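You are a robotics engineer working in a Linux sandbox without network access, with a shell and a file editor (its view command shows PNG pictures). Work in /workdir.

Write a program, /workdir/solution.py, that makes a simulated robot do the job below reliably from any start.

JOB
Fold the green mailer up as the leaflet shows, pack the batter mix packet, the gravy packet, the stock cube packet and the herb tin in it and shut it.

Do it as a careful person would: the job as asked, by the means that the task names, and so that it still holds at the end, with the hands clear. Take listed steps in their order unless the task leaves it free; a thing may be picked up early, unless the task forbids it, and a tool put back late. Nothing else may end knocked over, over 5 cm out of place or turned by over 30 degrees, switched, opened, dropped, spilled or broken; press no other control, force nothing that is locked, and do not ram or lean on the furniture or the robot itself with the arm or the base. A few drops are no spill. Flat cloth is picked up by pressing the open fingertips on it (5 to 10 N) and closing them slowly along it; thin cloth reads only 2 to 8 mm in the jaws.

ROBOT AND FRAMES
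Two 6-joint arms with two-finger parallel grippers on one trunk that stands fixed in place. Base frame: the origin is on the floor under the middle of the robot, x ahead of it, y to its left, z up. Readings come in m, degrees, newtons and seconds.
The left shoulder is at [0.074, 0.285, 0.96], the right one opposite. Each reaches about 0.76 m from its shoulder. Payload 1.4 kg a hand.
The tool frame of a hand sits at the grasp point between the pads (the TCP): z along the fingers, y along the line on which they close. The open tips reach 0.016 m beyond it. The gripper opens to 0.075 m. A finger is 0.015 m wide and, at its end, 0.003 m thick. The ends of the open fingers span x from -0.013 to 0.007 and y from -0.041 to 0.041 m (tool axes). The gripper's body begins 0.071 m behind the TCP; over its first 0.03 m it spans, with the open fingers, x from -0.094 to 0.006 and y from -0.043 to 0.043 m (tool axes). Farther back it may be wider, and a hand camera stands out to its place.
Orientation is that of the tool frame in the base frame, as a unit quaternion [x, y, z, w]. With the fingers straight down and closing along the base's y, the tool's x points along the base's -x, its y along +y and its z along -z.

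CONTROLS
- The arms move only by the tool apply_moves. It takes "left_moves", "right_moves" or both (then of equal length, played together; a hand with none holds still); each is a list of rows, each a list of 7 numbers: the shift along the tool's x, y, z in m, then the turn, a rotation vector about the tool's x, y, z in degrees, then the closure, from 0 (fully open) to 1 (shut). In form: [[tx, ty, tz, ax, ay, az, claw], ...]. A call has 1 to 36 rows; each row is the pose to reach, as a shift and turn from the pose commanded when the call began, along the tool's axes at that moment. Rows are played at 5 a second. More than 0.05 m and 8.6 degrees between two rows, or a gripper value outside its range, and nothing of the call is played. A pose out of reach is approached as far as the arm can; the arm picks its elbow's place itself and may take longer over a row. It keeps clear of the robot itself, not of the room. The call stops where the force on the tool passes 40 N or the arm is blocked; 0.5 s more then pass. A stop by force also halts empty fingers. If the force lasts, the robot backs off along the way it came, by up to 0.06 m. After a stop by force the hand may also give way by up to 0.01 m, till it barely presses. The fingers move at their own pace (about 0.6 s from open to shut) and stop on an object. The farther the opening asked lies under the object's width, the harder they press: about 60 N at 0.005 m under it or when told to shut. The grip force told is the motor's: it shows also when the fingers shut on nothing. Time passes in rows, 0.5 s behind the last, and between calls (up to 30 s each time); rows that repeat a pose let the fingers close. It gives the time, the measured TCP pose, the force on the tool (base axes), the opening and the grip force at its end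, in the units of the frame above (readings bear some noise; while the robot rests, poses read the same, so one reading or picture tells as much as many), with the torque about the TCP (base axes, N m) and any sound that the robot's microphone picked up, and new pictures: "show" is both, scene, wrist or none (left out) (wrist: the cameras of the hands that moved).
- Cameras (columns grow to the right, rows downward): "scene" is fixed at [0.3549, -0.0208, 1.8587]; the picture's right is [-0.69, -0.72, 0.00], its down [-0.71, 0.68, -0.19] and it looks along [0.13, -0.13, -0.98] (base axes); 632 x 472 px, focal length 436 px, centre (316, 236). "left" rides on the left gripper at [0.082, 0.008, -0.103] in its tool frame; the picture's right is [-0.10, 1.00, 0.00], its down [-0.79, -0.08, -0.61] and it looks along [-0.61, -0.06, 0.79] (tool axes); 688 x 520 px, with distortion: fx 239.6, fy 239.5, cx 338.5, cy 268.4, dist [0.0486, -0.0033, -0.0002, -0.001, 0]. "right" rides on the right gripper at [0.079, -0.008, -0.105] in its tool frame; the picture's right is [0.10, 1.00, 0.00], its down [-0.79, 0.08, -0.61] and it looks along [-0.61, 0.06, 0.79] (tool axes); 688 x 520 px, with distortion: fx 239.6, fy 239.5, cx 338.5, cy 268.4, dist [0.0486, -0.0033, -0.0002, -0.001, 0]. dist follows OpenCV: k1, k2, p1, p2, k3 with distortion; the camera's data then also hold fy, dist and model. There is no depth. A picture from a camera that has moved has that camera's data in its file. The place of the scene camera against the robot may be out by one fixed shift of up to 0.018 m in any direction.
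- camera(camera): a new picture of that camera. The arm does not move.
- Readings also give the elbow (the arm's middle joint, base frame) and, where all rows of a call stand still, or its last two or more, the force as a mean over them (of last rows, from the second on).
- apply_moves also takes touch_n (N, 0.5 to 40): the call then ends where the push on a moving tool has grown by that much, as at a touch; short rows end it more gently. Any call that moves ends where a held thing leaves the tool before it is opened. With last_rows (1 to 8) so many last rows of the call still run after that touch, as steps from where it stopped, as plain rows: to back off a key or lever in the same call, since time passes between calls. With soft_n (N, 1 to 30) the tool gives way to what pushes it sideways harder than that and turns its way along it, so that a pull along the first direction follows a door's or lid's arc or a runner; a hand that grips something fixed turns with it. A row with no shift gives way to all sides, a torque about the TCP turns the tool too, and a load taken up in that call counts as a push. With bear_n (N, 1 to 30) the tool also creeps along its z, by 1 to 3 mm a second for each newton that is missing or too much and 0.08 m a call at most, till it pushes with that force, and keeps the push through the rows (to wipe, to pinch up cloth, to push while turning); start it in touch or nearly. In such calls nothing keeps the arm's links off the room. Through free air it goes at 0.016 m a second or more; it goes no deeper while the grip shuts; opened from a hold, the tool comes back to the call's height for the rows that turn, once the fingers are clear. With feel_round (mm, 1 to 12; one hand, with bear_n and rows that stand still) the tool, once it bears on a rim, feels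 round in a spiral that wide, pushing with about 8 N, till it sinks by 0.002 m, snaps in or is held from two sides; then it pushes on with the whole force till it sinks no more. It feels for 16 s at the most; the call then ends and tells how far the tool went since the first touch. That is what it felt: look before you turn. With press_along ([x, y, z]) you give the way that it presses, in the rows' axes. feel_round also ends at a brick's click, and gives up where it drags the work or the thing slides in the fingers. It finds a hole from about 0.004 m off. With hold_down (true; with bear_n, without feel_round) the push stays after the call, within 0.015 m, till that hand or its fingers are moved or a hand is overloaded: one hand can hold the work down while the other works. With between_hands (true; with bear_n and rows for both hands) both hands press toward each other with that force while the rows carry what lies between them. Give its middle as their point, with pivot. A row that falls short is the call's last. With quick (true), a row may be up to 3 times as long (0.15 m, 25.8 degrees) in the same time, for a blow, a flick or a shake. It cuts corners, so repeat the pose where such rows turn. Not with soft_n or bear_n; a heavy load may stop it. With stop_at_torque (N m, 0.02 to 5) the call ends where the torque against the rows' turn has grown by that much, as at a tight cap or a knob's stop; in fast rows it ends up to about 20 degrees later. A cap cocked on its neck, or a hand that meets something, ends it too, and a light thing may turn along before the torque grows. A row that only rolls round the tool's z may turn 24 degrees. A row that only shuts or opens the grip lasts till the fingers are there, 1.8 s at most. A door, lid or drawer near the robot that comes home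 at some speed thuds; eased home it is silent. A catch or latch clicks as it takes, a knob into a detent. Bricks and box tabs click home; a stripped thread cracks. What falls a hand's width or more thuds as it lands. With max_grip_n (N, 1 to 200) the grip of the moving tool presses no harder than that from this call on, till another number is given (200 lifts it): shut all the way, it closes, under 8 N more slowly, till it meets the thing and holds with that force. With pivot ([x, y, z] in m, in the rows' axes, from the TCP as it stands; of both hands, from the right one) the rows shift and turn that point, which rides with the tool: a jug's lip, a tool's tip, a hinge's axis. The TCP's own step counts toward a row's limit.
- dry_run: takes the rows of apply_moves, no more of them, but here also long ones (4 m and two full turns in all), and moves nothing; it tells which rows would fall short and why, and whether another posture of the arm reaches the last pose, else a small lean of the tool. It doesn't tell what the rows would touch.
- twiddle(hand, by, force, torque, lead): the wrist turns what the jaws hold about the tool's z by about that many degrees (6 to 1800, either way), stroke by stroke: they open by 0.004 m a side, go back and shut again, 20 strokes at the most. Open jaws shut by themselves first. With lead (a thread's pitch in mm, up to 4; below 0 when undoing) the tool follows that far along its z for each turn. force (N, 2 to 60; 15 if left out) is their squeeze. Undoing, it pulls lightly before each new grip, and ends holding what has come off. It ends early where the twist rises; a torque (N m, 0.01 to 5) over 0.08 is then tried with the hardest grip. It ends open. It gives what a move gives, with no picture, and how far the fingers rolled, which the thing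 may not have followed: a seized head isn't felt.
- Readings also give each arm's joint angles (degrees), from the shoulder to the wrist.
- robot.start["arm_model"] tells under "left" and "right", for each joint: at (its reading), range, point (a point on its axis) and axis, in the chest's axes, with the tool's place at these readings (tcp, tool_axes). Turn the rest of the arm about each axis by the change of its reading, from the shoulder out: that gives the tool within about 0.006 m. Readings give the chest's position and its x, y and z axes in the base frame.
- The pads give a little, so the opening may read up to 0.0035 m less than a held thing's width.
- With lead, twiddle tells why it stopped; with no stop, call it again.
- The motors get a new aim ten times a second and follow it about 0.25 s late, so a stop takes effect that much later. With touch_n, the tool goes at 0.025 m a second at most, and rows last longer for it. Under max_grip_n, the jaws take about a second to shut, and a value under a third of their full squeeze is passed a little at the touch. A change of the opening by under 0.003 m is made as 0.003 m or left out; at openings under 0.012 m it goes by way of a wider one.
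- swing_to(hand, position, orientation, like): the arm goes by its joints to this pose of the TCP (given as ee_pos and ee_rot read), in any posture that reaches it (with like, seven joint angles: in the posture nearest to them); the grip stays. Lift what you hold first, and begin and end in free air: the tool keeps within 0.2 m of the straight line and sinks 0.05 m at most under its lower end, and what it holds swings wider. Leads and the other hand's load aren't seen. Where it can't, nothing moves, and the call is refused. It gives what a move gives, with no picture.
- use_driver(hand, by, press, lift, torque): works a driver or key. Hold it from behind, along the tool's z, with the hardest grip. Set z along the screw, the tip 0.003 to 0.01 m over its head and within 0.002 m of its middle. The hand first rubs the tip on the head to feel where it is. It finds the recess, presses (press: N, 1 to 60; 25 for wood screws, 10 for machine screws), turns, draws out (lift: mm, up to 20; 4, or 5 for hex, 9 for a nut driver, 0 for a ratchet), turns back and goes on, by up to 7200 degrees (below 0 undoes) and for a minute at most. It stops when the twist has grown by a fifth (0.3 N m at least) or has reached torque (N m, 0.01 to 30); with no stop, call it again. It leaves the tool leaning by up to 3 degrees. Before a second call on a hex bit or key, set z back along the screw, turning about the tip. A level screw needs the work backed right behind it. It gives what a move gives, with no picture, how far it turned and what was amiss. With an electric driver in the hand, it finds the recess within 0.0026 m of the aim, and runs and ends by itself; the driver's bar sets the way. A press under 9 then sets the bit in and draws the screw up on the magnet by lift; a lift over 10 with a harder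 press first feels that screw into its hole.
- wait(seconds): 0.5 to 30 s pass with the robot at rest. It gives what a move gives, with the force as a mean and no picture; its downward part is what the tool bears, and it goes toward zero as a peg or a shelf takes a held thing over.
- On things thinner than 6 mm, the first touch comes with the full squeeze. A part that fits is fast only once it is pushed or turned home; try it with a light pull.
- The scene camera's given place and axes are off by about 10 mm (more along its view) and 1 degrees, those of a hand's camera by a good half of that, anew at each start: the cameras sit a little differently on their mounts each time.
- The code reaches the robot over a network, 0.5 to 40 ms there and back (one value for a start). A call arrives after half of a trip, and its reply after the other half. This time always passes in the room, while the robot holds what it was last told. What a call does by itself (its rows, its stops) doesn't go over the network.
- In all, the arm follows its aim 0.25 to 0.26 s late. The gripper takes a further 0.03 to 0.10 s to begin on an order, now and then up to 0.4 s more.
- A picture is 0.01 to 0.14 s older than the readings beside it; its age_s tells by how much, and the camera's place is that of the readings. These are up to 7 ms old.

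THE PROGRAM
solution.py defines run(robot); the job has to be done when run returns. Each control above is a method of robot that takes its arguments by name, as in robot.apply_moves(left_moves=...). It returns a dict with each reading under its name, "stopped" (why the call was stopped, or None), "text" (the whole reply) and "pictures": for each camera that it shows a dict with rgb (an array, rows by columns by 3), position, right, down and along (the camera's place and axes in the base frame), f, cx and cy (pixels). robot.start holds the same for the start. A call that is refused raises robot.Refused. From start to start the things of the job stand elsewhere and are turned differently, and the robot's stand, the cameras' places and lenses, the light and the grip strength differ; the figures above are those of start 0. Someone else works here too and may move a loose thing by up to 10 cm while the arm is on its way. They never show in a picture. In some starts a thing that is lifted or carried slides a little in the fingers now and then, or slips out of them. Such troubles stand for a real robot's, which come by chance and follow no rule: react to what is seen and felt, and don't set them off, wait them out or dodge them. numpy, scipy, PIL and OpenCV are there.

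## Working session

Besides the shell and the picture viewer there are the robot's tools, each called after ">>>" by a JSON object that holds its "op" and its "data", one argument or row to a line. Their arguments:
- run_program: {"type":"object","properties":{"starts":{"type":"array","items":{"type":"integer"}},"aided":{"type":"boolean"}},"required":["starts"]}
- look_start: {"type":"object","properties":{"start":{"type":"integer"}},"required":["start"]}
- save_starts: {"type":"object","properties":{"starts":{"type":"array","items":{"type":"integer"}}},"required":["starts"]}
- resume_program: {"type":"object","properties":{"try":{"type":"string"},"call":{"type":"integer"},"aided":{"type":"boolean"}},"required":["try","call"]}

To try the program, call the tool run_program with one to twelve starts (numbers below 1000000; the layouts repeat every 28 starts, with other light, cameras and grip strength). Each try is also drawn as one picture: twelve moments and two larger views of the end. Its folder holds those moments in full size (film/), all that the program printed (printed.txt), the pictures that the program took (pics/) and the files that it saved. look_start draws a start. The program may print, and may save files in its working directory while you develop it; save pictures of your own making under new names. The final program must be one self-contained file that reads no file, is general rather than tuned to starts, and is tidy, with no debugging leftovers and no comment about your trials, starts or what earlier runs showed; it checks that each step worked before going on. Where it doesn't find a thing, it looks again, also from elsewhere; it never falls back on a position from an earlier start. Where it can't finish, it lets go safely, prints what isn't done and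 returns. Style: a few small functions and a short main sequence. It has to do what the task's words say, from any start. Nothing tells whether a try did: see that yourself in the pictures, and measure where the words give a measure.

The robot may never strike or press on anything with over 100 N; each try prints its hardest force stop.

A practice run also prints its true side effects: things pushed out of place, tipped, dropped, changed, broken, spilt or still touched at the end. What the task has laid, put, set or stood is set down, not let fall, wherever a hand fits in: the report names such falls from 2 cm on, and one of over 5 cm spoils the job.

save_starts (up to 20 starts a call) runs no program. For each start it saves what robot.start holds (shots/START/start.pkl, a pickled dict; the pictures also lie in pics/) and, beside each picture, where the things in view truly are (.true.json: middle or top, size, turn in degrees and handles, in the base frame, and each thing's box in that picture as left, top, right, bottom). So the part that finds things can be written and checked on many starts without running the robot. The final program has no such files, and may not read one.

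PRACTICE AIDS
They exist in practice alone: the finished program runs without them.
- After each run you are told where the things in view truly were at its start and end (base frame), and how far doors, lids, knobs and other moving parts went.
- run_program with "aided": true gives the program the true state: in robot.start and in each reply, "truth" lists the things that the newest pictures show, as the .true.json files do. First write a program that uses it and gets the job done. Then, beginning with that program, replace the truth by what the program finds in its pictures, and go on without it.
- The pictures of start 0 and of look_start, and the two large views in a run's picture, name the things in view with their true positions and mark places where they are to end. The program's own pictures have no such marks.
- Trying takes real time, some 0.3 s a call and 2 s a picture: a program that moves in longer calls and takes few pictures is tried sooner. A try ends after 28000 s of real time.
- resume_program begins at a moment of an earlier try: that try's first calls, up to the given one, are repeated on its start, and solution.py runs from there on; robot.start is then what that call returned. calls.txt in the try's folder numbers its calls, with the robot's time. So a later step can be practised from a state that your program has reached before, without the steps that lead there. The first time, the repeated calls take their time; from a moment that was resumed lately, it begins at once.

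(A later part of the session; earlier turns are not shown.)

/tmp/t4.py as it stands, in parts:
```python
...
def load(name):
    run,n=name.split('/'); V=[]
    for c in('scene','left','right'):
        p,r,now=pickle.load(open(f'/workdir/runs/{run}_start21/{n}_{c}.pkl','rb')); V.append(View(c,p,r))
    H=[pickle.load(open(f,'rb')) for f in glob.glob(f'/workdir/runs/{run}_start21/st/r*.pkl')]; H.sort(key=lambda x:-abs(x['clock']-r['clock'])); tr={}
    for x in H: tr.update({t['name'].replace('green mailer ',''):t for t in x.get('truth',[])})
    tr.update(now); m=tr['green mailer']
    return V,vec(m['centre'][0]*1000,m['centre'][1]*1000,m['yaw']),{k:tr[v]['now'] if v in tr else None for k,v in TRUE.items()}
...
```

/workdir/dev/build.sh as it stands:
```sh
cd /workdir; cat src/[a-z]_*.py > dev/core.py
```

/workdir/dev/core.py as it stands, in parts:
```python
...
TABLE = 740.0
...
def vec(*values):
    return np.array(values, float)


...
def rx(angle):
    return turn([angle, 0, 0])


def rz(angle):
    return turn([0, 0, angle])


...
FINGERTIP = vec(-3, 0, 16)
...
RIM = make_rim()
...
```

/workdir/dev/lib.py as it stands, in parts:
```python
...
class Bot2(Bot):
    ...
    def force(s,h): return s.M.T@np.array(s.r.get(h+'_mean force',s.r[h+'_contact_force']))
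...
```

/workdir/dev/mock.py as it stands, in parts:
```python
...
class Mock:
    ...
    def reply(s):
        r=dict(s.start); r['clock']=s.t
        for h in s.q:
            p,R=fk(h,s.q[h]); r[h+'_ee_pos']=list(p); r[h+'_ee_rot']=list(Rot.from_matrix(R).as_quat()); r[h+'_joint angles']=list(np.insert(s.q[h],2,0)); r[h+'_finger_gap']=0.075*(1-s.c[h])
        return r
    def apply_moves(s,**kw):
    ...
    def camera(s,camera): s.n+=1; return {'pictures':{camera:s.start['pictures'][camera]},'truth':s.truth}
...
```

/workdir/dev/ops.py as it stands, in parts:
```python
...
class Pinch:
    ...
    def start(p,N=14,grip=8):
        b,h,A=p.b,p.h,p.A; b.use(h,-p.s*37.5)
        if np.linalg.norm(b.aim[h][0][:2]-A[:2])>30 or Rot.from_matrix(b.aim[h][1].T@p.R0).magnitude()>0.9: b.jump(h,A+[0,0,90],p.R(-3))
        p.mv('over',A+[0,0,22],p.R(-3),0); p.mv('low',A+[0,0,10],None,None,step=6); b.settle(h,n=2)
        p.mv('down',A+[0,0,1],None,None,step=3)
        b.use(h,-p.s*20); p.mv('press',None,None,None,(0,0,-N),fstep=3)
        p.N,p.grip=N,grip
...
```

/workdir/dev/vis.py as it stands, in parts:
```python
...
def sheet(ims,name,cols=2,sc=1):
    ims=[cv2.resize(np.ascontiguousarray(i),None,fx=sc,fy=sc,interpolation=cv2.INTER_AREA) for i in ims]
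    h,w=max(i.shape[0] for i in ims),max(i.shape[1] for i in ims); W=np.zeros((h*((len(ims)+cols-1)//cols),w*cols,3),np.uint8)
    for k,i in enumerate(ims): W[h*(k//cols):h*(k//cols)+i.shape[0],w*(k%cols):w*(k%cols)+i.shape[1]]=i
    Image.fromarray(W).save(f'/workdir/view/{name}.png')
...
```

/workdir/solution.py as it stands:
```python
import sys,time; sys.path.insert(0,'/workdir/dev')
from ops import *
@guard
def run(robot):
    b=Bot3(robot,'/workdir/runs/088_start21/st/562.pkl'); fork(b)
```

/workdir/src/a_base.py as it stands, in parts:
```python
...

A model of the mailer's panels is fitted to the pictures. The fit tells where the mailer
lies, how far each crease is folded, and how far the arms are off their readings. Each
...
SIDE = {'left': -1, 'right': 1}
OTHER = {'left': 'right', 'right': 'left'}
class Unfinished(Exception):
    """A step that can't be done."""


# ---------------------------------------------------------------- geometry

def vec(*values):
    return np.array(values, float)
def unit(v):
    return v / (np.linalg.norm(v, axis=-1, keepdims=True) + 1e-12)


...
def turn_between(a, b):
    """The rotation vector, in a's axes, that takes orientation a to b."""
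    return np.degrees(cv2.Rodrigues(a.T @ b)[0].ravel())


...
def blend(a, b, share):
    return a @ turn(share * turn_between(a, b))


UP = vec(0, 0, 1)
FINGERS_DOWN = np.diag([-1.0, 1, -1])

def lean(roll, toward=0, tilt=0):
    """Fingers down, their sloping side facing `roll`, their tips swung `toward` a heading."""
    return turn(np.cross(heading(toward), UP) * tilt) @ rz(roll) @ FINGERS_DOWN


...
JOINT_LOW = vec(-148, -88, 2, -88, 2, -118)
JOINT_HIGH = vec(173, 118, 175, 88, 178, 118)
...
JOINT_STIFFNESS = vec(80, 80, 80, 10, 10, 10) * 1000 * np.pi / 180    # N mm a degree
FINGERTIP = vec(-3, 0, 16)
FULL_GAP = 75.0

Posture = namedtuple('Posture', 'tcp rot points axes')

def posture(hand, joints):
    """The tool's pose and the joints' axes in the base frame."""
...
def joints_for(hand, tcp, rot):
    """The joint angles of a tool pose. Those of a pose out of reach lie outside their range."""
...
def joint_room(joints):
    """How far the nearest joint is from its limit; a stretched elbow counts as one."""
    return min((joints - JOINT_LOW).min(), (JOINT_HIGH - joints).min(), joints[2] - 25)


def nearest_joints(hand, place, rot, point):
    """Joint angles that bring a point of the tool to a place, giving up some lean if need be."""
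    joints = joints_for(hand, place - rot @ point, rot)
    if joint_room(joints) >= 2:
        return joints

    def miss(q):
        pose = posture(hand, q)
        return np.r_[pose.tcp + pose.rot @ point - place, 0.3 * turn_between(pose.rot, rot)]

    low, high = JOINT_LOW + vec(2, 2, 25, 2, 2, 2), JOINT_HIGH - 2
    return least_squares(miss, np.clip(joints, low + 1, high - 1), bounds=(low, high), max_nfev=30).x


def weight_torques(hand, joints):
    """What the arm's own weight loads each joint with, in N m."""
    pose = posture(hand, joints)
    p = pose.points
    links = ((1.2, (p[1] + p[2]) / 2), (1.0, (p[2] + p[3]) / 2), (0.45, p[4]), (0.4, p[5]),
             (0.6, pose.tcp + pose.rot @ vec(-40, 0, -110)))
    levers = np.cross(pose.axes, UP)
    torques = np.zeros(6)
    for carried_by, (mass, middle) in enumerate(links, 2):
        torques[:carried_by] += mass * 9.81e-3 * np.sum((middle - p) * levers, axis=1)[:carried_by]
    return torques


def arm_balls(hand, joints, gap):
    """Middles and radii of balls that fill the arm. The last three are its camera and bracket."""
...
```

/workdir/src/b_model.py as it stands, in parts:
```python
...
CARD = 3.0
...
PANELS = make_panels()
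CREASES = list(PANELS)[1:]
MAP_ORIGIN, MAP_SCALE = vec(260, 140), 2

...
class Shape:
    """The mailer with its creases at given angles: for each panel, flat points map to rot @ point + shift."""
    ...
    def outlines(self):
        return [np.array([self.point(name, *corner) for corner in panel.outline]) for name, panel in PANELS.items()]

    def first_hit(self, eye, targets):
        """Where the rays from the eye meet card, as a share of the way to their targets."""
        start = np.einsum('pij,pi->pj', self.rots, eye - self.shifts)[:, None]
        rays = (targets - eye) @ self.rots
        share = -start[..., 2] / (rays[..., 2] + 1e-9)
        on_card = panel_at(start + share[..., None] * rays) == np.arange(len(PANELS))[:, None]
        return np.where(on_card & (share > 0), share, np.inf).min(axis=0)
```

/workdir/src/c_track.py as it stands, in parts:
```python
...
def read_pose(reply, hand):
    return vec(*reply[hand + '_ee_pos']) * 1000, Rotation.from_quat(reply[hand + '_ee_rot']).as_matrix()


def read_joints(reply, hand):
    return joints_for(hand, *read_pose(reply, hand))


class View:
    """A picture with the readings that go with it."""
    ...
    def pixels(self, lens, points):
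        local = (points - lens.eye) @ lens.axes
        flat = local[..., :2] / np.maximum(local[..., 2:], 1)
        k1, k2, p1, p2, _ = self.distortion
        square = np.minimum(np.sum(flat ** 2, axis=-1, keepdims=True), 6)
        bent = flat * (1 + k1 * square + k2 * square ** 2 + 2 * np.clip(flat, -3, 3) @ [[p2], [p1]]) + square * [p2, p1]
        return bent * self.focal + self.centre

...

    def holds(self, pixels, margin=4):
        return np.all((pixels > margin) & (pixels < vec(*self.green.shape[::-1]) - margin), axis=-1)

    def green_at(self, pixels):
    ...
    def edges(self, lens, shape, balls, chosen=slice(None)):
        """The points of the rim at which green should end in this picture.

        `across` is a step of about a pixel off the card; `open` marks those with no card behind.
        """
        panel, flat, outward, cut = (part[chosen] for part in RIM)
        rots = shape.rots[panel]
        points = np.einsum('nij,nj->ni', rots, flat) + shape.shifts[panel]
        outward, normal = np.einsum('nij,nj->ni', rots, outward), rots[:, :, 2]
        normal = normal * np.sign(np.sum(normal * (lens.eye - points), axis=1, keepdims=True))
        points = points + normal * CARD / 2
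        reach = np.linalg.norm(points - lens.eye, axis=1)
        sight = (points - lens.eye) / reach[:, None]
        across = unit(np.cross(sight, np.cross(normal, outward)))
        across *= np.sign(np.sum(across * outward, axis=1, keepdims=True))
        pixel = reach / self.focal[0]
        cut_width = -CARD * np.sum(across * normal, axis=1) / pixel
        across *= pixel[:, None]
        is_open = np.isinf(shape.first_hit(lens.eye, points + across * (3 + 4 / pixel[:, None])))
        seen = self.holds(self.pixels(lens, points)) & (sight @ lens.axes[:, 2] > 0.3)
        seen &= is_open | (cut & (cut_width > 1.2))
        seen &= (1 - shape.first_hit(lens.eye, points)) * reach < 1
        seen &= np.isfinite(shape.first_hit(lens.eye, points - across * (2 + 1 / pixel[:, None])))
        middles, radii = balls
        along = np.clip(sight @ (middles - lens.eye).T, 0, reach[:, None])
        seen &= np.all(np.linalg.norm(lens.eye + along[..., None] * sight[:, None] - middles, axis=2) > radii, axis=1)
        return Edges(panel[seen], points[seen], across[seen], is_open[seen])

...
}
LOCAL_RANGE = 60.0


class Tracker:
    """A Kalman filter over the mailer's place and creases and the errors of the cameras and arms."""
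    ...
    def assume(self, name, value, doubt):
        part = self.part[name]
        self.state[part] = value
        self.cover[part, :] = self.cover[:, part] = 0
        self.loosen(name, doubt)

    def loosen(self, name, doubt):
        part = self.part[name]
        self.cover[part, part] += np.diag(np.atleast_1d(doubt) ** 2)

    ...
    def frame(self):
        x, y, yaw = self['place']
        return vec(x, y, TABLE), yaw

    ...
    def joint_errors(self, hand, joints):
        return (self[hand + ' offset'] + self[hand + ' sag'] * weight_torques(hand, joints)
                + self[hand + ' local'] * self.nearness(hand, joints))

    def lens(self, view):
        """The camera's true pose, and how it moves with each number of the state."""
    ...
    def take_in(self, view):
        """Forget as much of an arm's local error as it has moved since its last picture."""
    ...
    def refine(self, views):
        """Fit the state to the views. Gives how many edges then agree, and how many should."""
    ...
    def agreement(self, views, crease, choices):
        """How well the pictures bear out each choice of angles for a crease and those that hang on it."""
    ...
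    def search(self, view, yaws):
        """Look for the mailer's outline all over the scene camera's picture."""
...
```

```bash
cd /workdir; head -4 runs/072_start21/solution.py | cut -c1-200; python3 - <<'E'
import pickle,glob
r=pickle.load(open('runs/090_start21/st/r580.pkl','rb')); print({k:(v if k not in('truth',) else '..') for k,v in r.items()})
K=set()
for f in glob.glob('runs/0[5-9]*/st/r*.pkl'):
    r=pickle.load(open(f,'rb'))
    for k in r:
        if k not in K and not k.startswith(('left_','right_')): K.add(k); print(repr(k),str(r[k])[:150] if k not in('text','truth') else '')
L=pickle.load(open('dev/layouts.pkl','rb')); print(type(L), L[0] if isinstance(L,list) else list(L.items())[0])
E
cat runs/072_start21/log.txt | tail -n +159 | grep -v both | cut -c1-200 | sed -E 's/ [A-Za-z]+=-?0\.[0-9]//g; s/ [RL](Fe|Be|W)=[0-9.]+//g'; cat runs/07[79]_start21/log.txt | grep -v both | cut -c1-200 | sed -E 's/ [A-Za-z]+=-?0\.[0-9]//g; s/ (R[A-Za-z]+|LFe|LBe)=[0-9.]+//g' | awk '!/^#4[0-6][0-9]/ || 1' | sed -n '1,16p;30,70p'
```

```text
import sys,time; sys.path.insert(0,'/workdir/dev')
from ops import *
PL=((-170,-10,170),lean(140,12,35),1); PR=((200,-40,150),lean(160,170,35),1)
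@guard
{'stopped': None, 'text': "clock: 829.9\nleft_ee_pos: [0.3635, 0.1312, 0.879]\nleft_ee_rot: [0.707, -0.69, 0.152, 0.018]\nleft_contact_force: [3.5, -0.2, 0.8]\nleft_ft_torque: [-0.02, -0.01, 0.01]\nleft_finger_gap: 0.04\nleft_gripper_force: 1.7\nleft_joint angles: [17.7, 5.8, 0.0, 127.4, 31.9, 80.4, 110.4]\nleft_elbow: [0.1039, 0.2859, 1.2231]\nright_ee_pos: [0.4074, 0.043, 0.8229]\nright_ee_rot: [-0.011, 0.951, 0.308, 0.028]\nright_contact_force: [1.0, -1.7, 19.4]\nright_ft_torque: [0.13, 0.08, 0.07]\nright_finger_gap: 0.0\nright_gripper_force: 39.1\nright_joint angles: [32.6, 44.3, 0.0, 88.1, 23.9, 62.0, 37.2]\nright_elbow: [0.232, -0.1899, 1.149]\nleft joints allow a turn about the tool's z of: [240.0, 0.0]\nchest position: [-0.0002, -0.0002, 0.9602]\nchest axes: [[1.0, 0.0, 0.0002], [0.0, 1.0, 0.0001], [-0.0002, -0.0001, 1.0]]", 'clock': 829.9, 'left_ee_pos': [0.3635, 0.1312, 0.879], 'left_ee_rot': [0.707, -0.69, 0.152, 0.018], 'left_contact_force': [3.5, -0.2, 0.8], 'left_ft_torque': [-0.02, -0.01, 0.01], 'left_finger_gap': 0.04, 'left_gripper_force': 1.7, 'left_joint angles': [17.7, 5.8, 0.0, 127.4, 31.9, 80.4, 110.4], 'left_elbow': [0.1039, 0.2859, 1.2231], 'right_ee_pos': [0.4074, 0.043, 0.8229], 'right_ee_rot': [-0.011, 0.951, 0.308, 0.028], 'right_contact_force': [1.0, -1.7, 19.4], 'right_ft_torque': [0.13, 0.08, 0.07], 'right_finger_gap': 0.0, 'right_gripper_force': 39.1, 'right_joint angles': [32.6, 44.3, 0.0, 88.1, 23.9, 62.0, 37.2], 'right_elbow': [0.232, -0.1899, 1.149], "left joints allow a turn about the tool's z of": [240.0, 0.0], 'chest position': [-0.0002, -0.0002, 0.9602], 'chest axes': [[1.0, 0.0, 0.0002], [0.0, 1.0, 0.0001], [-0.0002, -0.0001, 1.0]], 'truth': '..'}
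'stopped' None
'text' 
'clock' 818.4
"left joints allow a turn about the tool's z of" [210.0, -30.0]
'chest position' [-0.0003, -0.0001, 0.9602]
'chest axes' [[1.0, 0.0, 0.0003], [0.0, 1.0, 0.0], [-0.0003, 0.0, 1.0]]
'truth' 
"right joints allow a turn about the tool's z of" [80.0, -160.0]
'heard' click, click
'stops so far' 1, the hardest at 72 N
'stopped in row 1 (right hand)' the force on the tool passed its limit at 72 N (the readings are from after the stop); the commanded pose is now the measured one
'right hand out of reach, approached as far as the arm can' row 7 (row 7: the arm would meet the robot's body; short by 0.011 m and 2.0 degrees)
'stopped in row 2 (left hand)' the held thing left the tool; the commanded pose is now the measured one
'stopped in row 3 (right hand)' the held thing left the tool; the commanded pose is now the measured one
'the right forearm leant on something, up to 5 N' 
'the right forearm leant on something, up to 4 N' 
'stopped in row 8 (right hand)' the held thing left the tool; the commanded pose is now the measured one
'arm_model' {'left': {'at': [48.15, 24.32, 0.0, 80.97, 74.34, 90.4, 47.38], 'range': [[-148.0, 173.0], [-88.0, 118.0], [0.0, 0.0], [2.0, 175.0], [-88.0, 88.0], [2
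'stopped in row 1 (left hand)' the held thing left the tool; the commanded pose is now the measured one
'the right forearm leant on something, up to 8 N' 
'the right forearm leant on something, up to 15 N' 
'the right forearm leant on something, up to 9 N' 
'the right forearm leant on something, up to 14 N' 
'the right forearm leant on something, up to 13 N' 
<class 'dict'> (0, {'m': (0.436, 0.118, -87.0), 'tray': (0.48, -0.32, 44), 'items': {'batter mix packet': (0.554, -0.396, -133.0), 'gravy packet': (0.502, -0.343, -138.0), 'stock cube packet': (0.45, -0.29, -134.0), 'herb tin': (0.399, -0.238, -139.0)}})
#387 release | r(85 -40.3 116.3) e(3 -2 -4) r(0 -1 0) F(1 0 -1) g37 | M(0 0 1 y-0 t0) F=88 Lid=-1.4 LW=18.7  
#388 goto | r(47 -66.6 129.6) e(2 1 -2) r(0 -1 0) F(-1 2 0) g37 | M(0 0 1 y-0 t0) F=88 Lid=-1.4 LW=18.7  
#391 down | r(43 -67.6 41.0) e(-2 0 0) r(0 1 0) F(0 0 0) g37 | M(0 0 1 y-0 t0) F=88 B=89.2 LW=18.7  
#392 close | r(42 -67.3 41.2) e(-3 1 0) r(0 1 0) F(-1 0 1) g2 | M(0 4 2 y1 t0) F=88.2 B=89.2 LW=18.7  
#393 set | r(46 -68.2 37.4) e(1 -1 -4) r(0 0 0) F(3 -1 15) g2 | M(0 3 2 y-0 t0) F=88.7 B=89.2 LW=18.7  
#394 goto | l(-260 -11.5 87.1) e(2 -1 -3) r(-1 0 0) F(1 -2 0) g0 | M(0 3 2 y-0 t0) F=88.7 B=89.2  
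#395 over | l(-261 -9.6 12.4) e(-1 0 -2) r(0 0 0) F(0 0 1) g0 | M(0 3 2 y-0 t0) F=88.8 B=89.2  
#398 down | l(-262 -7.0 3.4) e(-2 3 3) r(0 0 0) F(-1 2 10) g0 | M(0 3 2 y-0 t0) F=88.8 B=89.2  
#399 in | l(-236 -6.9 4.2) e(10 3 1) r(1 -2 0) F(-5 2 1) g0 | r(43 -69.4 38.4) e(-2 -2 -3) r(0 0 0) F(5 -1 14) g2 | M(0 3 2 y-0 t0) F=88.9 LI=
#400 lift4 | l(-231 -6.6 32.1) e(1 3 3) r(1 -1 0) F(-6 1 -1) g0 | r(43 -69.3 38.4) e(-2 -2 -3) r(-1 1 0) F(4 -1 14) g2 | M(0 3 2 y-0 t0) F=88.9 LO=4 LT=8.9 L
#401 lift14 | l(-221 -6.7 52.9) e(1 3 2) r(1 0 0) F(-6 0 2) g0 | r(43 -69.3 38.4) e(-2 -2 -3) r(-1 1 0) F(5 0 14) g2 | M(0 3 2 y-0 t0) F=88.9 LO=6.6 LT=18 LI
#402 lift31 | l(-193 -7.5 67.8) e(13 3 3) r(0 -3 1) F(-3 2 3) g0 | r(43 -69.3 38.4) e(-2 -2 -3) r(-1 0 0) F(2 -1 14) g2 | M(0 3 2 y-0 t0) F=89 LT=55.7 LI=14.
#403 lift42 | l(-183 -7.6 71.0) e(12 2 3) r(0 -2 1) F(-2 1 1) g0 | r(43 -69.3 38.2) e(-2 -2 -3) r(-1 0 0) F(4 -1 14) g2 | M(0 3 2 y-0 t0) F=89 LT=65.6 LI=13.
#404 off | l(-261 -10.4 28.3) e(1 0 -2) r(-1 0 0) F(2 -2 1) g0 | r(46 -69.3 37.6) e(1 -2 -4) r(-1 0 0) F(1 -1 13) g2 | M(0 3 2 y-0 t0) F=89.1 B=89.2 LT=31.2 LI=1.3 RI
#408 pre | l(-239 -9.1 19.6) e(1 3 3) r(1 0 0) F(-1 2 -2) g0 | M(0 3 2 y-0 t0) F=89.1 B=89.2 LT=31.2 LI=1.3  
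#415 roll0 | l(-157 -11.9 96.2) e(1 0 0) r(0 0 0) F(-2 0 1) g0 | M(0 3 2 y-0 t0) F=89.1 LW=18.7 LO=24.2 LT=62.5 LI=9.1  
#415 back | l(-170 2.2 166.6) e(0 2 2) r(1 0 0) F(-1 2 1) g0 | M(0 0 2 y-0 t0) F=89.2 B=87.3 Lid=-1.3 LW=-3.4 LI=1.3  
#417  | l(-262 -11.2 88.8) e(0 -1 -1) r(0 0 0) F(2 -3 1) g0 | M(0 0 2 y-0 t0) F=89.2 B=87.3 Lid=-1.3 LT=31.2 LI=1.3  
#420 pre | l(-258 -12.2 6.7) e(0 0 -2) r(0 0 0) F(-1 0 1) g0 | M(0 0 2 y-0 t0) F=89.2 B=87.4 Lid=-1.3 LT=31.2 LI=1.3  
#424 roll0 | l(-209 -9.3 6.8) e(-9 3 1) r(1 1 1) F(-7 0 3) g0 | M(0 0 2 y-0 t0) F=89.2 B=87.4 LT=31.9 LI=1.3  
#428 roll1 | l(-162 -15.5 30.0) e(-4 -4 2) r(-1 1 0) F(-10 -1 2) g0 | M(6 2 1 y-1 t0) F=89.4 B=87.6 LO=17.4 LT=51.2 LI=2.1  
#432 roll2 | l(-107 -16.3 54.2) e(5 -4 -1) r(-1 -1 -1) F(-2 1 0) g0 | M(8 2 2 y-1 t0) F=90.1 LW=-3.4 LO=82.1 LT=31.2 LI=1.1  
#435 roll3 | l(-103 -11.3 80.2) e(-6 -5 -6) r(-1 2 0) F(-2 -1 -1) g55 | M(8 2 2 y-1 t0) F=90 LW=-3.4 LO=90.4 LT=46.6 LI=4  
#439 roll4 | l(-93 -3.4 48.1) e(2 5 2) r(1 -1 0) F(1 -1 5) g66 | M(8 2 1 y-1 t0) F=89.8 LW=-3.4 LO=90.4 LT=99.7 LI=16.4  
#442 roll5 | l(-96 -5.7 18.9) e(12 6 4) r(2 -3 -1) F(4 -1 7) g36 | M(7 2 1 y-1 t0) F=89.8 B=87.7 LO=89.1 LT=98 LI=63.3  
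#443 squeeze | l(-94 -5.8 18.7) e(14 6 4) r(1 -3 -1) F(2 -3 9) g25 | M(6 2 1 y-1 t0) F=89.8 B=87.7 LO=89.2 LT=93.9 LI=68.8  
#445 loose | l(-95 -5.7 18.8) e(12 6 4) r(2 -3 -1) F(0 -3 8) g21 | M(6 2 1 y-1 t0) F=89.8 LO=89 LT=82.5 LI=85  
#446 up | l(-102 -13.5 26.8) e(0 0 0) r(0 0 0) F(0 0 0) g18 | M(4 -1 3 y1 t1) F=91.1 LO=89.7 LT=80 LI=99.3 STOP stopped in row 2 (left hand): the held 
#447 seat | l(-101 -11.6 25.7) e(4 -2 4) r(0 -1 0) F(0 -6 10) g9 | M(4 -1 2 y-0 t0) F=90.1 LO=89.7 LT=81 LI=99.3  ['heard: click, click']
#448 open | l(-103 -11.3 20.3) e(2 -1 -2) r(0 -1 0) F(0 -1 0) g37 | M(4 -1 2 y-0 t0) F=90 LO=89.6 LT=81.1 LI=98.2  
#450 up | l(-103 -23.9 97.4) e(1 -2 -3) r(0 0 0) F(-1 0 -1) g37 | M(4 -1 2 y-0 t0) F=90 LW=-3.4 LO=89.6 LT=81.1 LI=98.2  
#451 turn | l(-104 -12.6 104.3) e(0 -1 -1) r(0 0 0) F(0 0 0) g37 | M(4 -1 2 y-0 t0) F=90 LW=-3.4 LO=89.6 LT=81.1 LI=98.2  
#457 down | l(-102 -8.4 67.7) e(0 0 -2) r(0 0 0) F(-1 -1 2) g37 | M(4 -1 2 y-0 t0) F=90 B=89.3 LW=-3.4 LO=89.7 LT=81.1 LI=98.2  
#459 press8 | l(-103 -8.7 67.3) e(-1 -1 -3) r(0 0 0) F(0 -1 5) g37 | M(4 -1 2 y-0 t0) F=90 B=89.3 LW=-3.4 LO=89.6 LT=81.1 LI=98.2  
#460 press14 | l(-103 -9.1 66.8) e(-1 -1 -3) r(-1 1 0) F(-1 0 14) g37 | M(4 -1 2 y-0 t0) F=90 B=89.4 LW=-3.4 LO=89.7 LT=81.1 LI=98.2  
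#461 release | l(-161 -29.9 148.4) e(1 -2 -2) r(0 0 0) F(1 1 0) g37 | M(4 -1 2 y-0 t0) F=90 B=89.4 LW=-3.4 LO=89.6 LT=81.1 LI=98.2  
#462 unload | r(46 -70.8 41.3) e(0 0 0) r(0 0 0) F(0 0 1) g2 | M(4 -1 1 y-0 t0) F=90 B=89.4 LW=-3.4 LO=89.6 LT=81.1 LI=98.2  
#463 open | r(47 -70.6 41.3) e(0 0 0) r(0 0 0) F(-1 -1 -1) g30 | M(4 -1 1 y-0 t0) F=90 B=89.4 LW=-3.4 LO=89.6 LT=81.1 LI=98.2  
#464 up | r(51 -73.0 122.9) e(4 -2 -8) r(-1 -1 0) F(0 -1 -1) g30 | M(4 -1 1 y-0 t0) F=90 LW=-3.4 LO=89.6 LT=81.1 LI=98.2  
```

```bash
cd /workdir; bash dev/build.sh; cat > /tmp/t5.py <<'E'
import sys; sys.path.insert(0,'/workdir/dev')
from vis import *
ims=[]
for k in range(28):
    r=pickle.load(open(f'/workdir/shots/{k}/start.pkl','rb')); T=Tracker(); V=View('scene',r['pictures']['scene'],r)
    xs=np.arange(900,80,-4.); ys=np.arange(700,-650,-4.)
    P=np.stack([*np.meshgrid(xs,ys,indexing='ij'),np.full((len(xs),len(ys)),TABLE)],-1); u=np.float32(V.pixels(V.given,P))
    im=cv2.remap(V.rgb,u[...,0],u[...,1],cv2.INTER_LINEAR)
    for o in Shape({},vec(375,220,TABLE),-90).outlines(): cv2.polylines(im,[np.int32(np.c_[(700-o[:,1])/4,(900-o[:,0])/4])],True,(255,0,255),1)
    cv2.putText(im,str(k),(3,18),0,.6,(255,255,0),2); ims.append(im)
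sheet(ims,'lay',5)
E
python3 /tmp/t5.py; python3 -c "
import json
for k in (0,5):
    print([(t['name'],t.get('centre')) for t in json.load(open(f'/workdir/shots/{k}/pics/000_scene.true.json'))['things'] if 'mailer' not in t['name']])"
```

```text
[('batter mix packet', [0.554, -0.396, 0.755]), ('gravy packet', [0.502, -0.343, 0.754]), ('stock cube packet', [0.45, -0.29, 0.753]), ('herb tin', [0.399, -0.238, 0.754])]
[('batter mix packet', [0.492, -0.162, 0.755]), ('gravy packet', [0.465, -0.231, 0.754]), ('stock cube packet', [0.438, -0.3, 0.753]), ('herb tin', [0.412, -0.369, 0.754]), ('small steel tray', [0.453, -0.263, 0.746])]
```

View /workdir/view/lay.png

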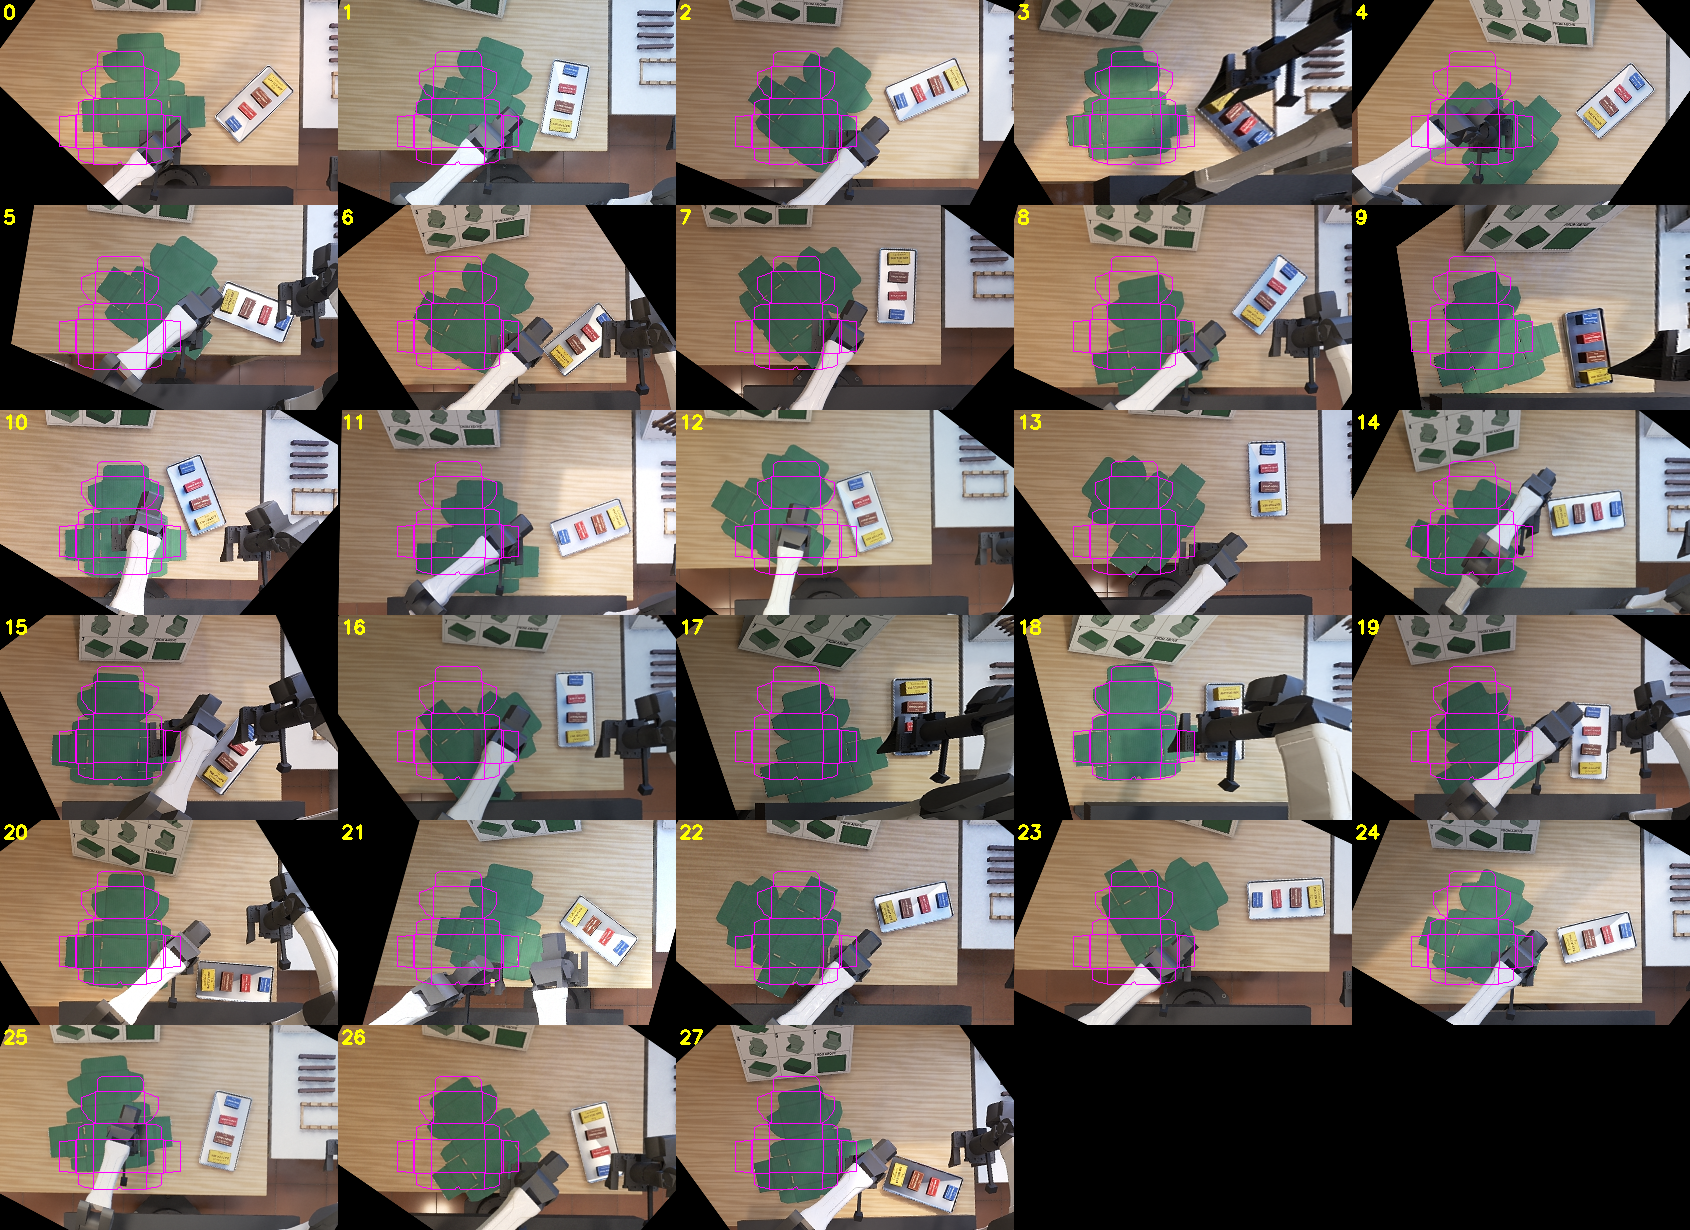

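```bash
cd /workdir; cat > /tmp/t6.py <<'E'
import sys; sys.path.insert(0,'/workdir/dev')
from vis import *
L=pickle.load(open('dev/layouts.pkl','rb'))
def need(k,xc,yaw,fx=272):
    tx,ty,ta=L[k]['tray']; it=np.array([v[:2] for v in L[k]['items'].values()]); d=unit(it[0]-it[3]); n=vec(-d[1],d[0])
    P=np.r_[RIM.flat[:,:2]+RIM.outward[:,:2]*3,[(fx,y) for y in range(-25,20,5)]]@rz(yaw)[:2,:2].T
    for yc in range(60,340,2):
        Q=P+[xc-tx*1000,yc-ty*1000]
        if not np.any((abs(Q@d)<150)&(abs(Q@n)<75)): return yc
for k in L:
    v=[need(k,385,-90),need(k,385,-90,258),need(k,385,-90,240),need(k,385,-105),need(k,385,-75),need(k,420,-90)]
    if v[0]>165: print(k,v,L[k]['m'])
for yc in(160,200,230,260,280):
  out=[]
  for P,R in(((40,30,3),lean(100,170,40)),((85,-25,3),lean(200,178,28)),((67,-40,25),lean(180,180,30)),((67,56,30),lean(45,110,38)),((67,56,30),lean(55,130,42)),((104,-12,20),rx(28)@lean(90)),((104,-12,20),rx(35)@lean(90,180,6)),((95,-5,50),rx(28)@lean(90,180,15)),((102,-8,68),lean(180,180,15)),((73,-67,40),lean(180,180,30))):
    M=rz(-90); q=joints_for('right',vec(390,yc,TABLE)+M@P-M@R@FINGERTIP,M@R); out.append(round(joint_room(q)))
  print(yc,out)
E
python3 /tmp/t6.py
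```

```text
3 [190, 190, 190, 148, 230, 216] (0.414, 0.246, -85.0)
10 [186, 186, 186, 202, 210, 208] (0.368, 0.188, -89.0)
12 [240, 226, 226, 232, 248, 250] (0.46, 0.295, -121.0)
18 [218, 204, 192, 212, 214, 218] (0.372, 0.208, -85.0)
25 [198, 184, 172, 176, 180, 190] (0.461, 0.276, -84.0)
160 [56, 60, 68, 31, 42, 61, 65, 73, 38, 70]
200 [46, 62, 57, 29, 39, 52, 63, 66, 30, 64]
230 [35, 52, 47, 27, 37, 40, 57, 57, 12, 55]
260 [22, 41, 35, 25, 35, 24, 46, 47, -38, 44]
280 [7, 33, 24, 24, 34, 6, 37, 38, -53, 36]
```

```bash
cd /workdir; python3 - <<'E'
import re
p='src/a_base.py'; s=open(p).read()
a=s.index('def nearest_joints'); b=s.index('def weight_torques')
s=s[:a]+'''def nearest_joints(hand, place, rot, point, errors):
    """Joint readings that bring a point of the tool to a place, giving up some lean if need be."""
    true = joints_for(hand, place - rot @ point, rot)
    error = errors(true - errors(true))
    if joint_room(true - error) >= 3:
        return true - error

    def miss(joints):
        pose = posture(hand, joints + error)
        return np.r_[pose.tcp + pose.rot @ point - place, 0.3 * turn_between(pose.rot, rot)]

    low, high = JOINT_LOW + vec(3, 3, 26, 3, 3, 3), JOINT_HIGH - 3
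    return least_squares(miss, np.clip(true - error, low + 1, high - 1), bounds=(low, high), max_nfev=30).x


'''+s[b:]
s=s.replace('''    """A step that can't be done."""
''','''    """A step that can't be done."""


class Stopped(Exception):
    """A hand met something that it didn't expect."""
''')
s=s.replace('''UP = vec(0, 0, 1)
''','''def box_distance(points, low, high):
    return np.linalg.norm(points - np.clip(points, low, high), axis=-1)


UP = vec(0, 0, 1)
''')
s=s.replace("FULL_GAP = 75.0\n","FULL_GAP = 75.0\nTRUNK = vec((-70, -430, 830), (170, 430, 890))\n")
open(p,'w').write(s)

p='src/b_model.py'; s=open(p).read()
s=s.replace('''MAP_ORIGIN, MAP_SCALE''','''PANEL_BOXES = np.array([[(*bound(panel.outline, axis=0), 0) for panel in PANELS.values()] for bound in (np.min, np.max)])
MAP_ORIGIN, MAP_SCALE''',1)
s=s.replace('''    def first_hit(self''','''    def distance(self, points):
        flat = (points - self.shifts[:, None]) @ self.rots
        return box_distance(flat, *PANEL_BOXES[:, :, None]).min(axis=0)

    def first_hit(self''')
open(p,'w').write(s)

p='src/c_track.py'; s=open(p).read()
s=s.replace('''    def holds(self, pixels, margin=4):
        return np.all((pixels > margin) & (pixels < vec(*self.green.shape[::-1]) - margin), axis=-1)
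''','''    def shows(self, lens, balls, points):
        """Which of the points lie in the picture, and not behind an arm."""
        pixels, sight = self.pixels(lens, points), unit(points - lens.eye)
        middles, radii = balls
        along = np.clip(sight @ (middles - lens.eye).T, 0, np.linalg.norm(points - lens.eye, axis=1)[:, None])
        clear = np.linalg.norm(lens.eye + along[..., None] * sight[:, None] - middles, axis=2) > radii
        inside = (pixels > 4) & (pixels < vec(*self.green.shape[::-1]) - 4)
        return inside.all(axis=1) & clear.all(axis=1) & (sight @ lens.axes[:, 2] > 0.3)
''')
s=s.replace('''        seen = self.holds(self.pixels(lens, points)) & (sight @ lens.axes[:, 2] > 0.3)
        seen &= is_open | (cut & (cut_width > 1.2))
''','''        seen = self.shows(lens, balls, points) & (is_open | (cut & (cut_width > 1.2)))
''')
s=s.replace('''        middles, radii = balls
        along = np.clip(sight @ (middles - lens.eye).T, 0, reach[:, None])
        seen &= np.all(np.linalg.norm(lens.eye + along[..., None] * sight[:, None] - middles, axis=2) > radii, axis=1)
        return Edges''','''        points = points + ~cut[:, None] * outward * CARD / 2
        return Edges''')
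s=s.rstrip()+'''

    def settle(self, views, unsure):
        """Refine, and do so again where another angle of an unsure crease suits the pictures better."""
        state, cover = self.state.copy(), self.cover.copy()
        agreeing, expected = self.refine(views)
        for crease in unsure:
            angles = [self[crease][0], *range(-30, 120, 4)]
            scores = self.agreement(views, crease, [{crease: angle} for angle in angles])
            best = angles[np.argmax(scores)]
            if abs(best - angles[0]) > 5 and scores.max() > scores[0] + 3:
                state[self.part[crease]] = best
                self.state, self.cover = state.copy(), cover.copy()
                agreeing, expected = self.refine(views)
        return (agreeing + 10) / (expected + 10)

    def update(self, views, expected, touched):
        """Take in new pictures, with the angles that folding should have left. Tells whether the model fits them."""
        self.loosen('place', vec(12, 12, 5) if touched else vec(0.5, 0.5, 0.2))
        for crease in CREASES:
            self.loosen(crease, 3 if abs(self[crease][0]) > 5 and touched else 0.5)
        for crease, angle in expected.items():
            self.assume(crease, angle, 8)
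        for view in views:
            self.take_in(view)
        before = self.state.copy(), self.cover.copy()
        fits = [(self.settle(views, expected), self.state, self.cover)]
        if fits[0][0] < GOOD_FIT:
            self.state, self.cover = before
            if views[0].camera != 'scene':
                return False
            self.locate(views[0], 48)
            fits.append((self.settle(views, expected), self.state, self.cover))
        share, self.state, self.cover = max(fits, key=lambda fit: fit[0])
        return share > GOOD_FIT / 2

    def locate(self, view, turned_by):
        for spread, step in ((turned_by, 8), (8, 2)):
            self.search(view, self['place'][2] + np.arange(-spread, spread + 1, step))
'''
s=s.replace("LOCAL_RANGE = 60.0\n","LOCAL_RANGE = 60.0\nGOOD_FIT = 0.55\n")
open(p,'w').write(s)
E
cat > src/d_rig.py <<'E'


# ---------------------------------------------------------------- moving the arms

Aim = namedtuple('Aim', 'place rot gap force', defaults=[None] * 4)
NO_FORCE = vec(0, 0, 0)


def between(a, b, share):
    return Aim(a.place + share * (b.place - a.place), blend(a.rot, b.rot, share),
               a.gap + share * (b.gap - a.gap), a.force + share * (b.force - a.force))


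def rows_needed(a, b, step, turn_step, force_step):
    return int(1 + 0.999 * max(np.linalg.norm(b.place - a.place) / step,
                               np.linalg.norm(turn_between(a.rot, b.rot)) / turn_step,
                               np.linalg.norm(b.force - a.force) / force_step))


def in_rows(starts, paths, *limits):
    """Cut the arms' paths into equally many rows. What an aim leaves out stays as it was."""
    rows = [starts]
    for k in range(max(map(len, paths.values()))):
        last = rows[-1]
        aims = {arm: Aim(*(old if new is None else np.array(new, float)
                           for old, new in zip(last[arm], path[min(k, len(path) - 1)])))
                for arm, path in paths.items()}
        count = max(rows_needed(last[arm], aims[arm], *limits) for arm in aims)
        rows += [{arm: between(last[arm], aims[arm], (n + 1) / count) for arm in aims} for n in range(count)]
    return rows[1:]


class Arm:
    """Leads a point of the tool through aims in the mailer's frame. An aim's force is what the point should exert."""

    def __init__(self, rig, hand):
        self.rig, self.hand, self.side = rig, hand, SIDE[hand]
        self.point, self.gap = FINGERTIP, min(self.opening(), FULL_GAP)
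        self.start_afresh()

    def start_afresh(self):
        self.joints = self.reading()
        self.told = Aim(*read_pose(self.rig.reply, self.hand), self.gap, NO_FORCE)
        self.force, self.trend, self.trim = NO_FORCE, np.zeros(6), np.zeros(6)

    @property
    def other(self):
        return self.rig.arms[OTHER[self.hand]]

    def mirrored(self, x, y, z):
        """A place on this arm's side of the mailer."""
        return vec(self.side * x, y, z)

    def reading(self):
        return read_joints(self.rig.reply, self.hand)

    def opening(self):
        return self.rig.reply[self.hand + '_finger_gap'] * 1000

    def errors(self, joints):
        return self.rig.tracker.joint_errors(self.hand, joints)

    def aim_at(self, joints):
        pose, axes = posture(self.hand, joints + self.errors(joints)), self.rig.axes()
        return Aim(self.rig.from_base(pose.tcp + pose.rot @ self.point), axes.T @ pose.rot, self.gap, self.force @ axes)

    def aim(self):
        return self.aim_at(self.joints)

    def felt_place(self):
        return self.aim_at(self.reading()).place

    def joints_at(self, aim):
        return nearest_joints(self.hand, self.rig.to_base(aim.place), self.rig.axes() @ aim.rot, self.point, self.errors)

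    def lead_with(self, across=0.0):
        """Lead the middle between the fingertips from now on, or a point that far toward one of them."""
        self.point = FINGERTIP + vec(0, across, 0)

    def levers(self):
        pose = posture(self.hand, self.joints)
        return np.cross(pose.axes, pose.tcp + pose.rot @ self.point - pose.points)

    def order(self, aim):
        """The pose to ask for, so that the soft, sticky joints bring the point to the aim."""
        joints = self.joints_at(aim)
        self.trend = np.clip(self.trend + np.clip((joints - self.joints) / 0.3, -1, 1), -1, 1)
        self.joints, self.gap, self.force = joints, aim.gap, self.rig.axes() @ aim.force
        friction = vec(0.35, 0.5 + 0.09 * abs(weight_torques(self.hand, joints)[1]), 0.6, 0.7, 0.65, 0.6)
        asked = joints + friction * self.trend + self.levers() @ self.force / JOINT_STIFFNESS + self.trim
        return Aim(*posture(self.hand, np.clip(asked, JOINT_LOW, JOINT_HIGH))[:2], aim.gap, NO_FORCE)

    def catch_up(self, most):
        """Ask for more where a joint trails, up to what makes a force of `most`."""
        limit = most * np.linalg.norm(self.levers(), axis=1) / JOINT_STIFFNESS + 0.7
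        self.trim = np.clip(self.trim + 0.7 * (self.joints - self.reading()), -limit, limit)

    def row(self, order):
        shift = (order.place - self.told.place) @ self.told.rot / 1000
        return np.r_[shift, turn_between(self.told.rot, order.rot), np.clip(1 - order.gap / FULL_GAP, 0, 1)].tolist()

    def move(self, *aims, **options):
        self.rig.move({self: aims}, **options)

    def grip(self, gap, force=None, rows=6):
        """Move the fingers alone."""
        self.gap = gap
        self.rig.play([{self: self.told._replace(gap=gap)}] * rows, force)

    def crowding(self, aims):
        """A measure of how near the arm comes to the mailer, the table, the robot and its own limits."""
        shape, total = self.rig.tracker.shape(), 0
        others, other_radii = arm_balls(self.other.hand, self.other.joints, self.other.gap)
        for aim in aims:
            joints = joints_for(self.hand, self.rig.to_base(aim.place - aim.rot @ self.point), self.rig.axes() @ aim.rot)
            middles, radii = arm_balls(self.hand, joints, aim.gap)
            room = np.min([shape.distance(middles), middles[:, 2] - TABLE - 25, box_distance(middles, *TRUNK),
                           (np.linalg.norm(middles[:, None] - others, axis=2) - other_radii).min(axis=1)] - radii, axis=1)
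            total += np.sum(np.maximum(25 - room, 0) ** 2) + min(max(5 - joint_room(joints), 0), 20) ** 2
        return total

    def route(self, places, goal):
        """Aims through the places, the tool turning on the way as its joints would."""
        way = np.cumsum([0, *np.linalg.norm(np.diff(places, axis=0), axis=1) + 1])
        change = self.joints_at(goal) - self.joints
        shares = np.union1d(np.linspace(0, 1, int(2 + max(way[-1] / 35, abs(change).max() / 12))), way / way[-1])
        return [Aim(vec(*(np.interp(share * way[-1], way, column) for column in np.transpose(places))),
                    self.aim_at(self.joints + share * change).rot, goal.gap if share > 0.3 else self.gap, NO_FORCE)
                for share in shares[1:]]

    def travel(self, goal):
        """Go through free air by the roomiest of a few ways."""
        start, end = self.aim().place, goal.place
        aside = self.mirrored(max(230, *self.side * vec(start[0], end[0])), -30, max(140, (start[2] + end[2]) / 2))
        ways = [[], [aside], [start + 60 * UP, aside], [aside, end + 60 * UP]]
        for height in max(start[2], end[2]) + vec(0, 40, 90):
            ways.append([vec(*start[:2], height), vec(*end[:2], height)])
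        routes = [self.route([start, *way, end], goal) for way in ways]
        self.move(*min(routes, key=lambda aims: self.crowding(aims) + 10 * len(aims)), step=40, turn_step=7.5, hold=2)

    def approach(self, goal, distance=70):
        """Go to where the fingers point at the goal, and take a closer look from there."""
        self.travel(goal._replace(place=goal.place - distance * goal.rot[:, 2]))
        self.rig.look(cameras=[self.hand])

    def withdraw(self, distance=70, gap=None):
        """Ease off, let go, and draw back along the fingers."""
        self.move(Aim(force=NO_FORCE), force_step=6, hold=2)
        if gap:
            self.grip(gap, rows=3)
        aim = self.aim()
        self.move(Aim(aim.place - distance * aim.rot[:, 2]), hold=0)

    def stand_back(self):
        self.lead_with()
        self.travel(WATCHING[self.hand])


WATCHING = {'left': Aim(vec(-170, -10, 170), lean(150, 10, 35), 0),
            'right': Aim(vec(200, -40, 150), lean(160, 170, 30), 0)}


class Rig:
    """The robot, and what it knows of the mailer."""

    def __init__(self, robot):
        self.robot, self.reply = robot, robot.start
        self.tracker, self.touched, self.clicks = Tracker(), False, 0
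        self.arms = {hand: Arm(self, hand) for hand in SIDE}
        self.left, self.right = self.arms.values()

    def axes(self):
        return rz(self.tracker.frame()[1])

    def to_base(self, place):
        return self.tracker.frame()[0] + place @ self.axes().T

    def from_base(self, place):
        return (place - self.tracker.frame()[0]) @ self.axes()

    def angle(self, crease):
        return self.tracker[crease][0]

    def shape(self, changes=()):
        """The mailer in its own frame, with some of its creases at other angles."""
        return Shape({**self.tracker.angles(), **dict(changes)})

    def view(self, camera):
        return View(camera, self.robot.camera(camera=camera)['pictures'][camera], self.reply)

    def look(self, expected=(), cameras=None):
        """Fit the model to new pictures; by default those of the scene camera and of each idle hand."""
        idle = [hand for hand, arm in self.arms.items() if not arm.force.any()]
        for chosen in (cameras or ['scene', *idle], ['scene', *SIDE]):
            views = [self.view(camera) for camera in chosen]
            if self.tracker.update(views, dict(expected), self.touched):
                self.touched = False
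                return views
            self.touched = True
        raise Stopped('the mailer is not where it was')

    def wait(self, seconds):
        self.note(self.robot.wait(seconds=seconds))

    def note(self, reply):
        self.reply = reply
        self.clicks += reply.get('heard', '').count('click')

    def play(self, orders, grip=None):
        """Send rows of orders. Card that gives in the jaws reads as a lost grip, so go on after such a stop."""
        options = {'max_grip_n': grip} if grip else {}
        for _ in range(4):
            wanted = {arm: arm.told for arm in self.arms.values()}
            paths = {arm: [row[arm] for row in orders] for arm in orders[0]}
            orders = in_rows({arm: arm.told for arm in paths}, paths, 48, 8.4, 1)
            while orders:
                moves = {arm.hand + '_moves': [arm.row(row[arm]) for row in orders[:36]] for arm in paths}
                self.note(self.robot.apply_moves(**moves, **options))
                if self.reply['stopped']:
                    break
                for arm in paths:
                    arm.told = orders[:36][-1][arm]
                orders = orders[36:]
            if not orders:
                return
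            if 'left the tool' not in self.reply['stopped']:
                break
            done = int(re.search(r'row (\d+)', self.reply['stopped'])[1]) - 1
            orders = [{**wanted, **row} for row in orders[min(done, len(orders) - 1):]]
            for arm in wanted:
                arm.told = Aim(*read_pose(self.reply, arm.hand), orders[0][arm].gap, NO_FORCE)
        for arm in self.arms.values():
            arm.start_afresh()
        raise Stopped(self.reply['stopped'])

    def move(self, paths, step=25, turn_step=5, force_step=2, hold=1, track=0, most=4, keep=False, grip=None):
        """Lead the arms along their paths. With `track`, make up for their lag after every so many rows."""
        rows = in_rows({arm: arm.aim() for arm in paths}, paths, step, turn_step, force_step)
        rows += rows[-1:] * hold
        self.touched |= bool(track)
        for arm in paths:
            arm.trim = arm.trim * bool(track or keep)
        for first in range(0, len(rows), track or len(rows)):
            self.play([{arm: arm.order(aim) for arm, aim in row.items()} for row in rows[first:][:track or None]], grip)
            for arm in paths if track else ():
                arm.catch_up(most)
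E
```

```text
(no output)
```

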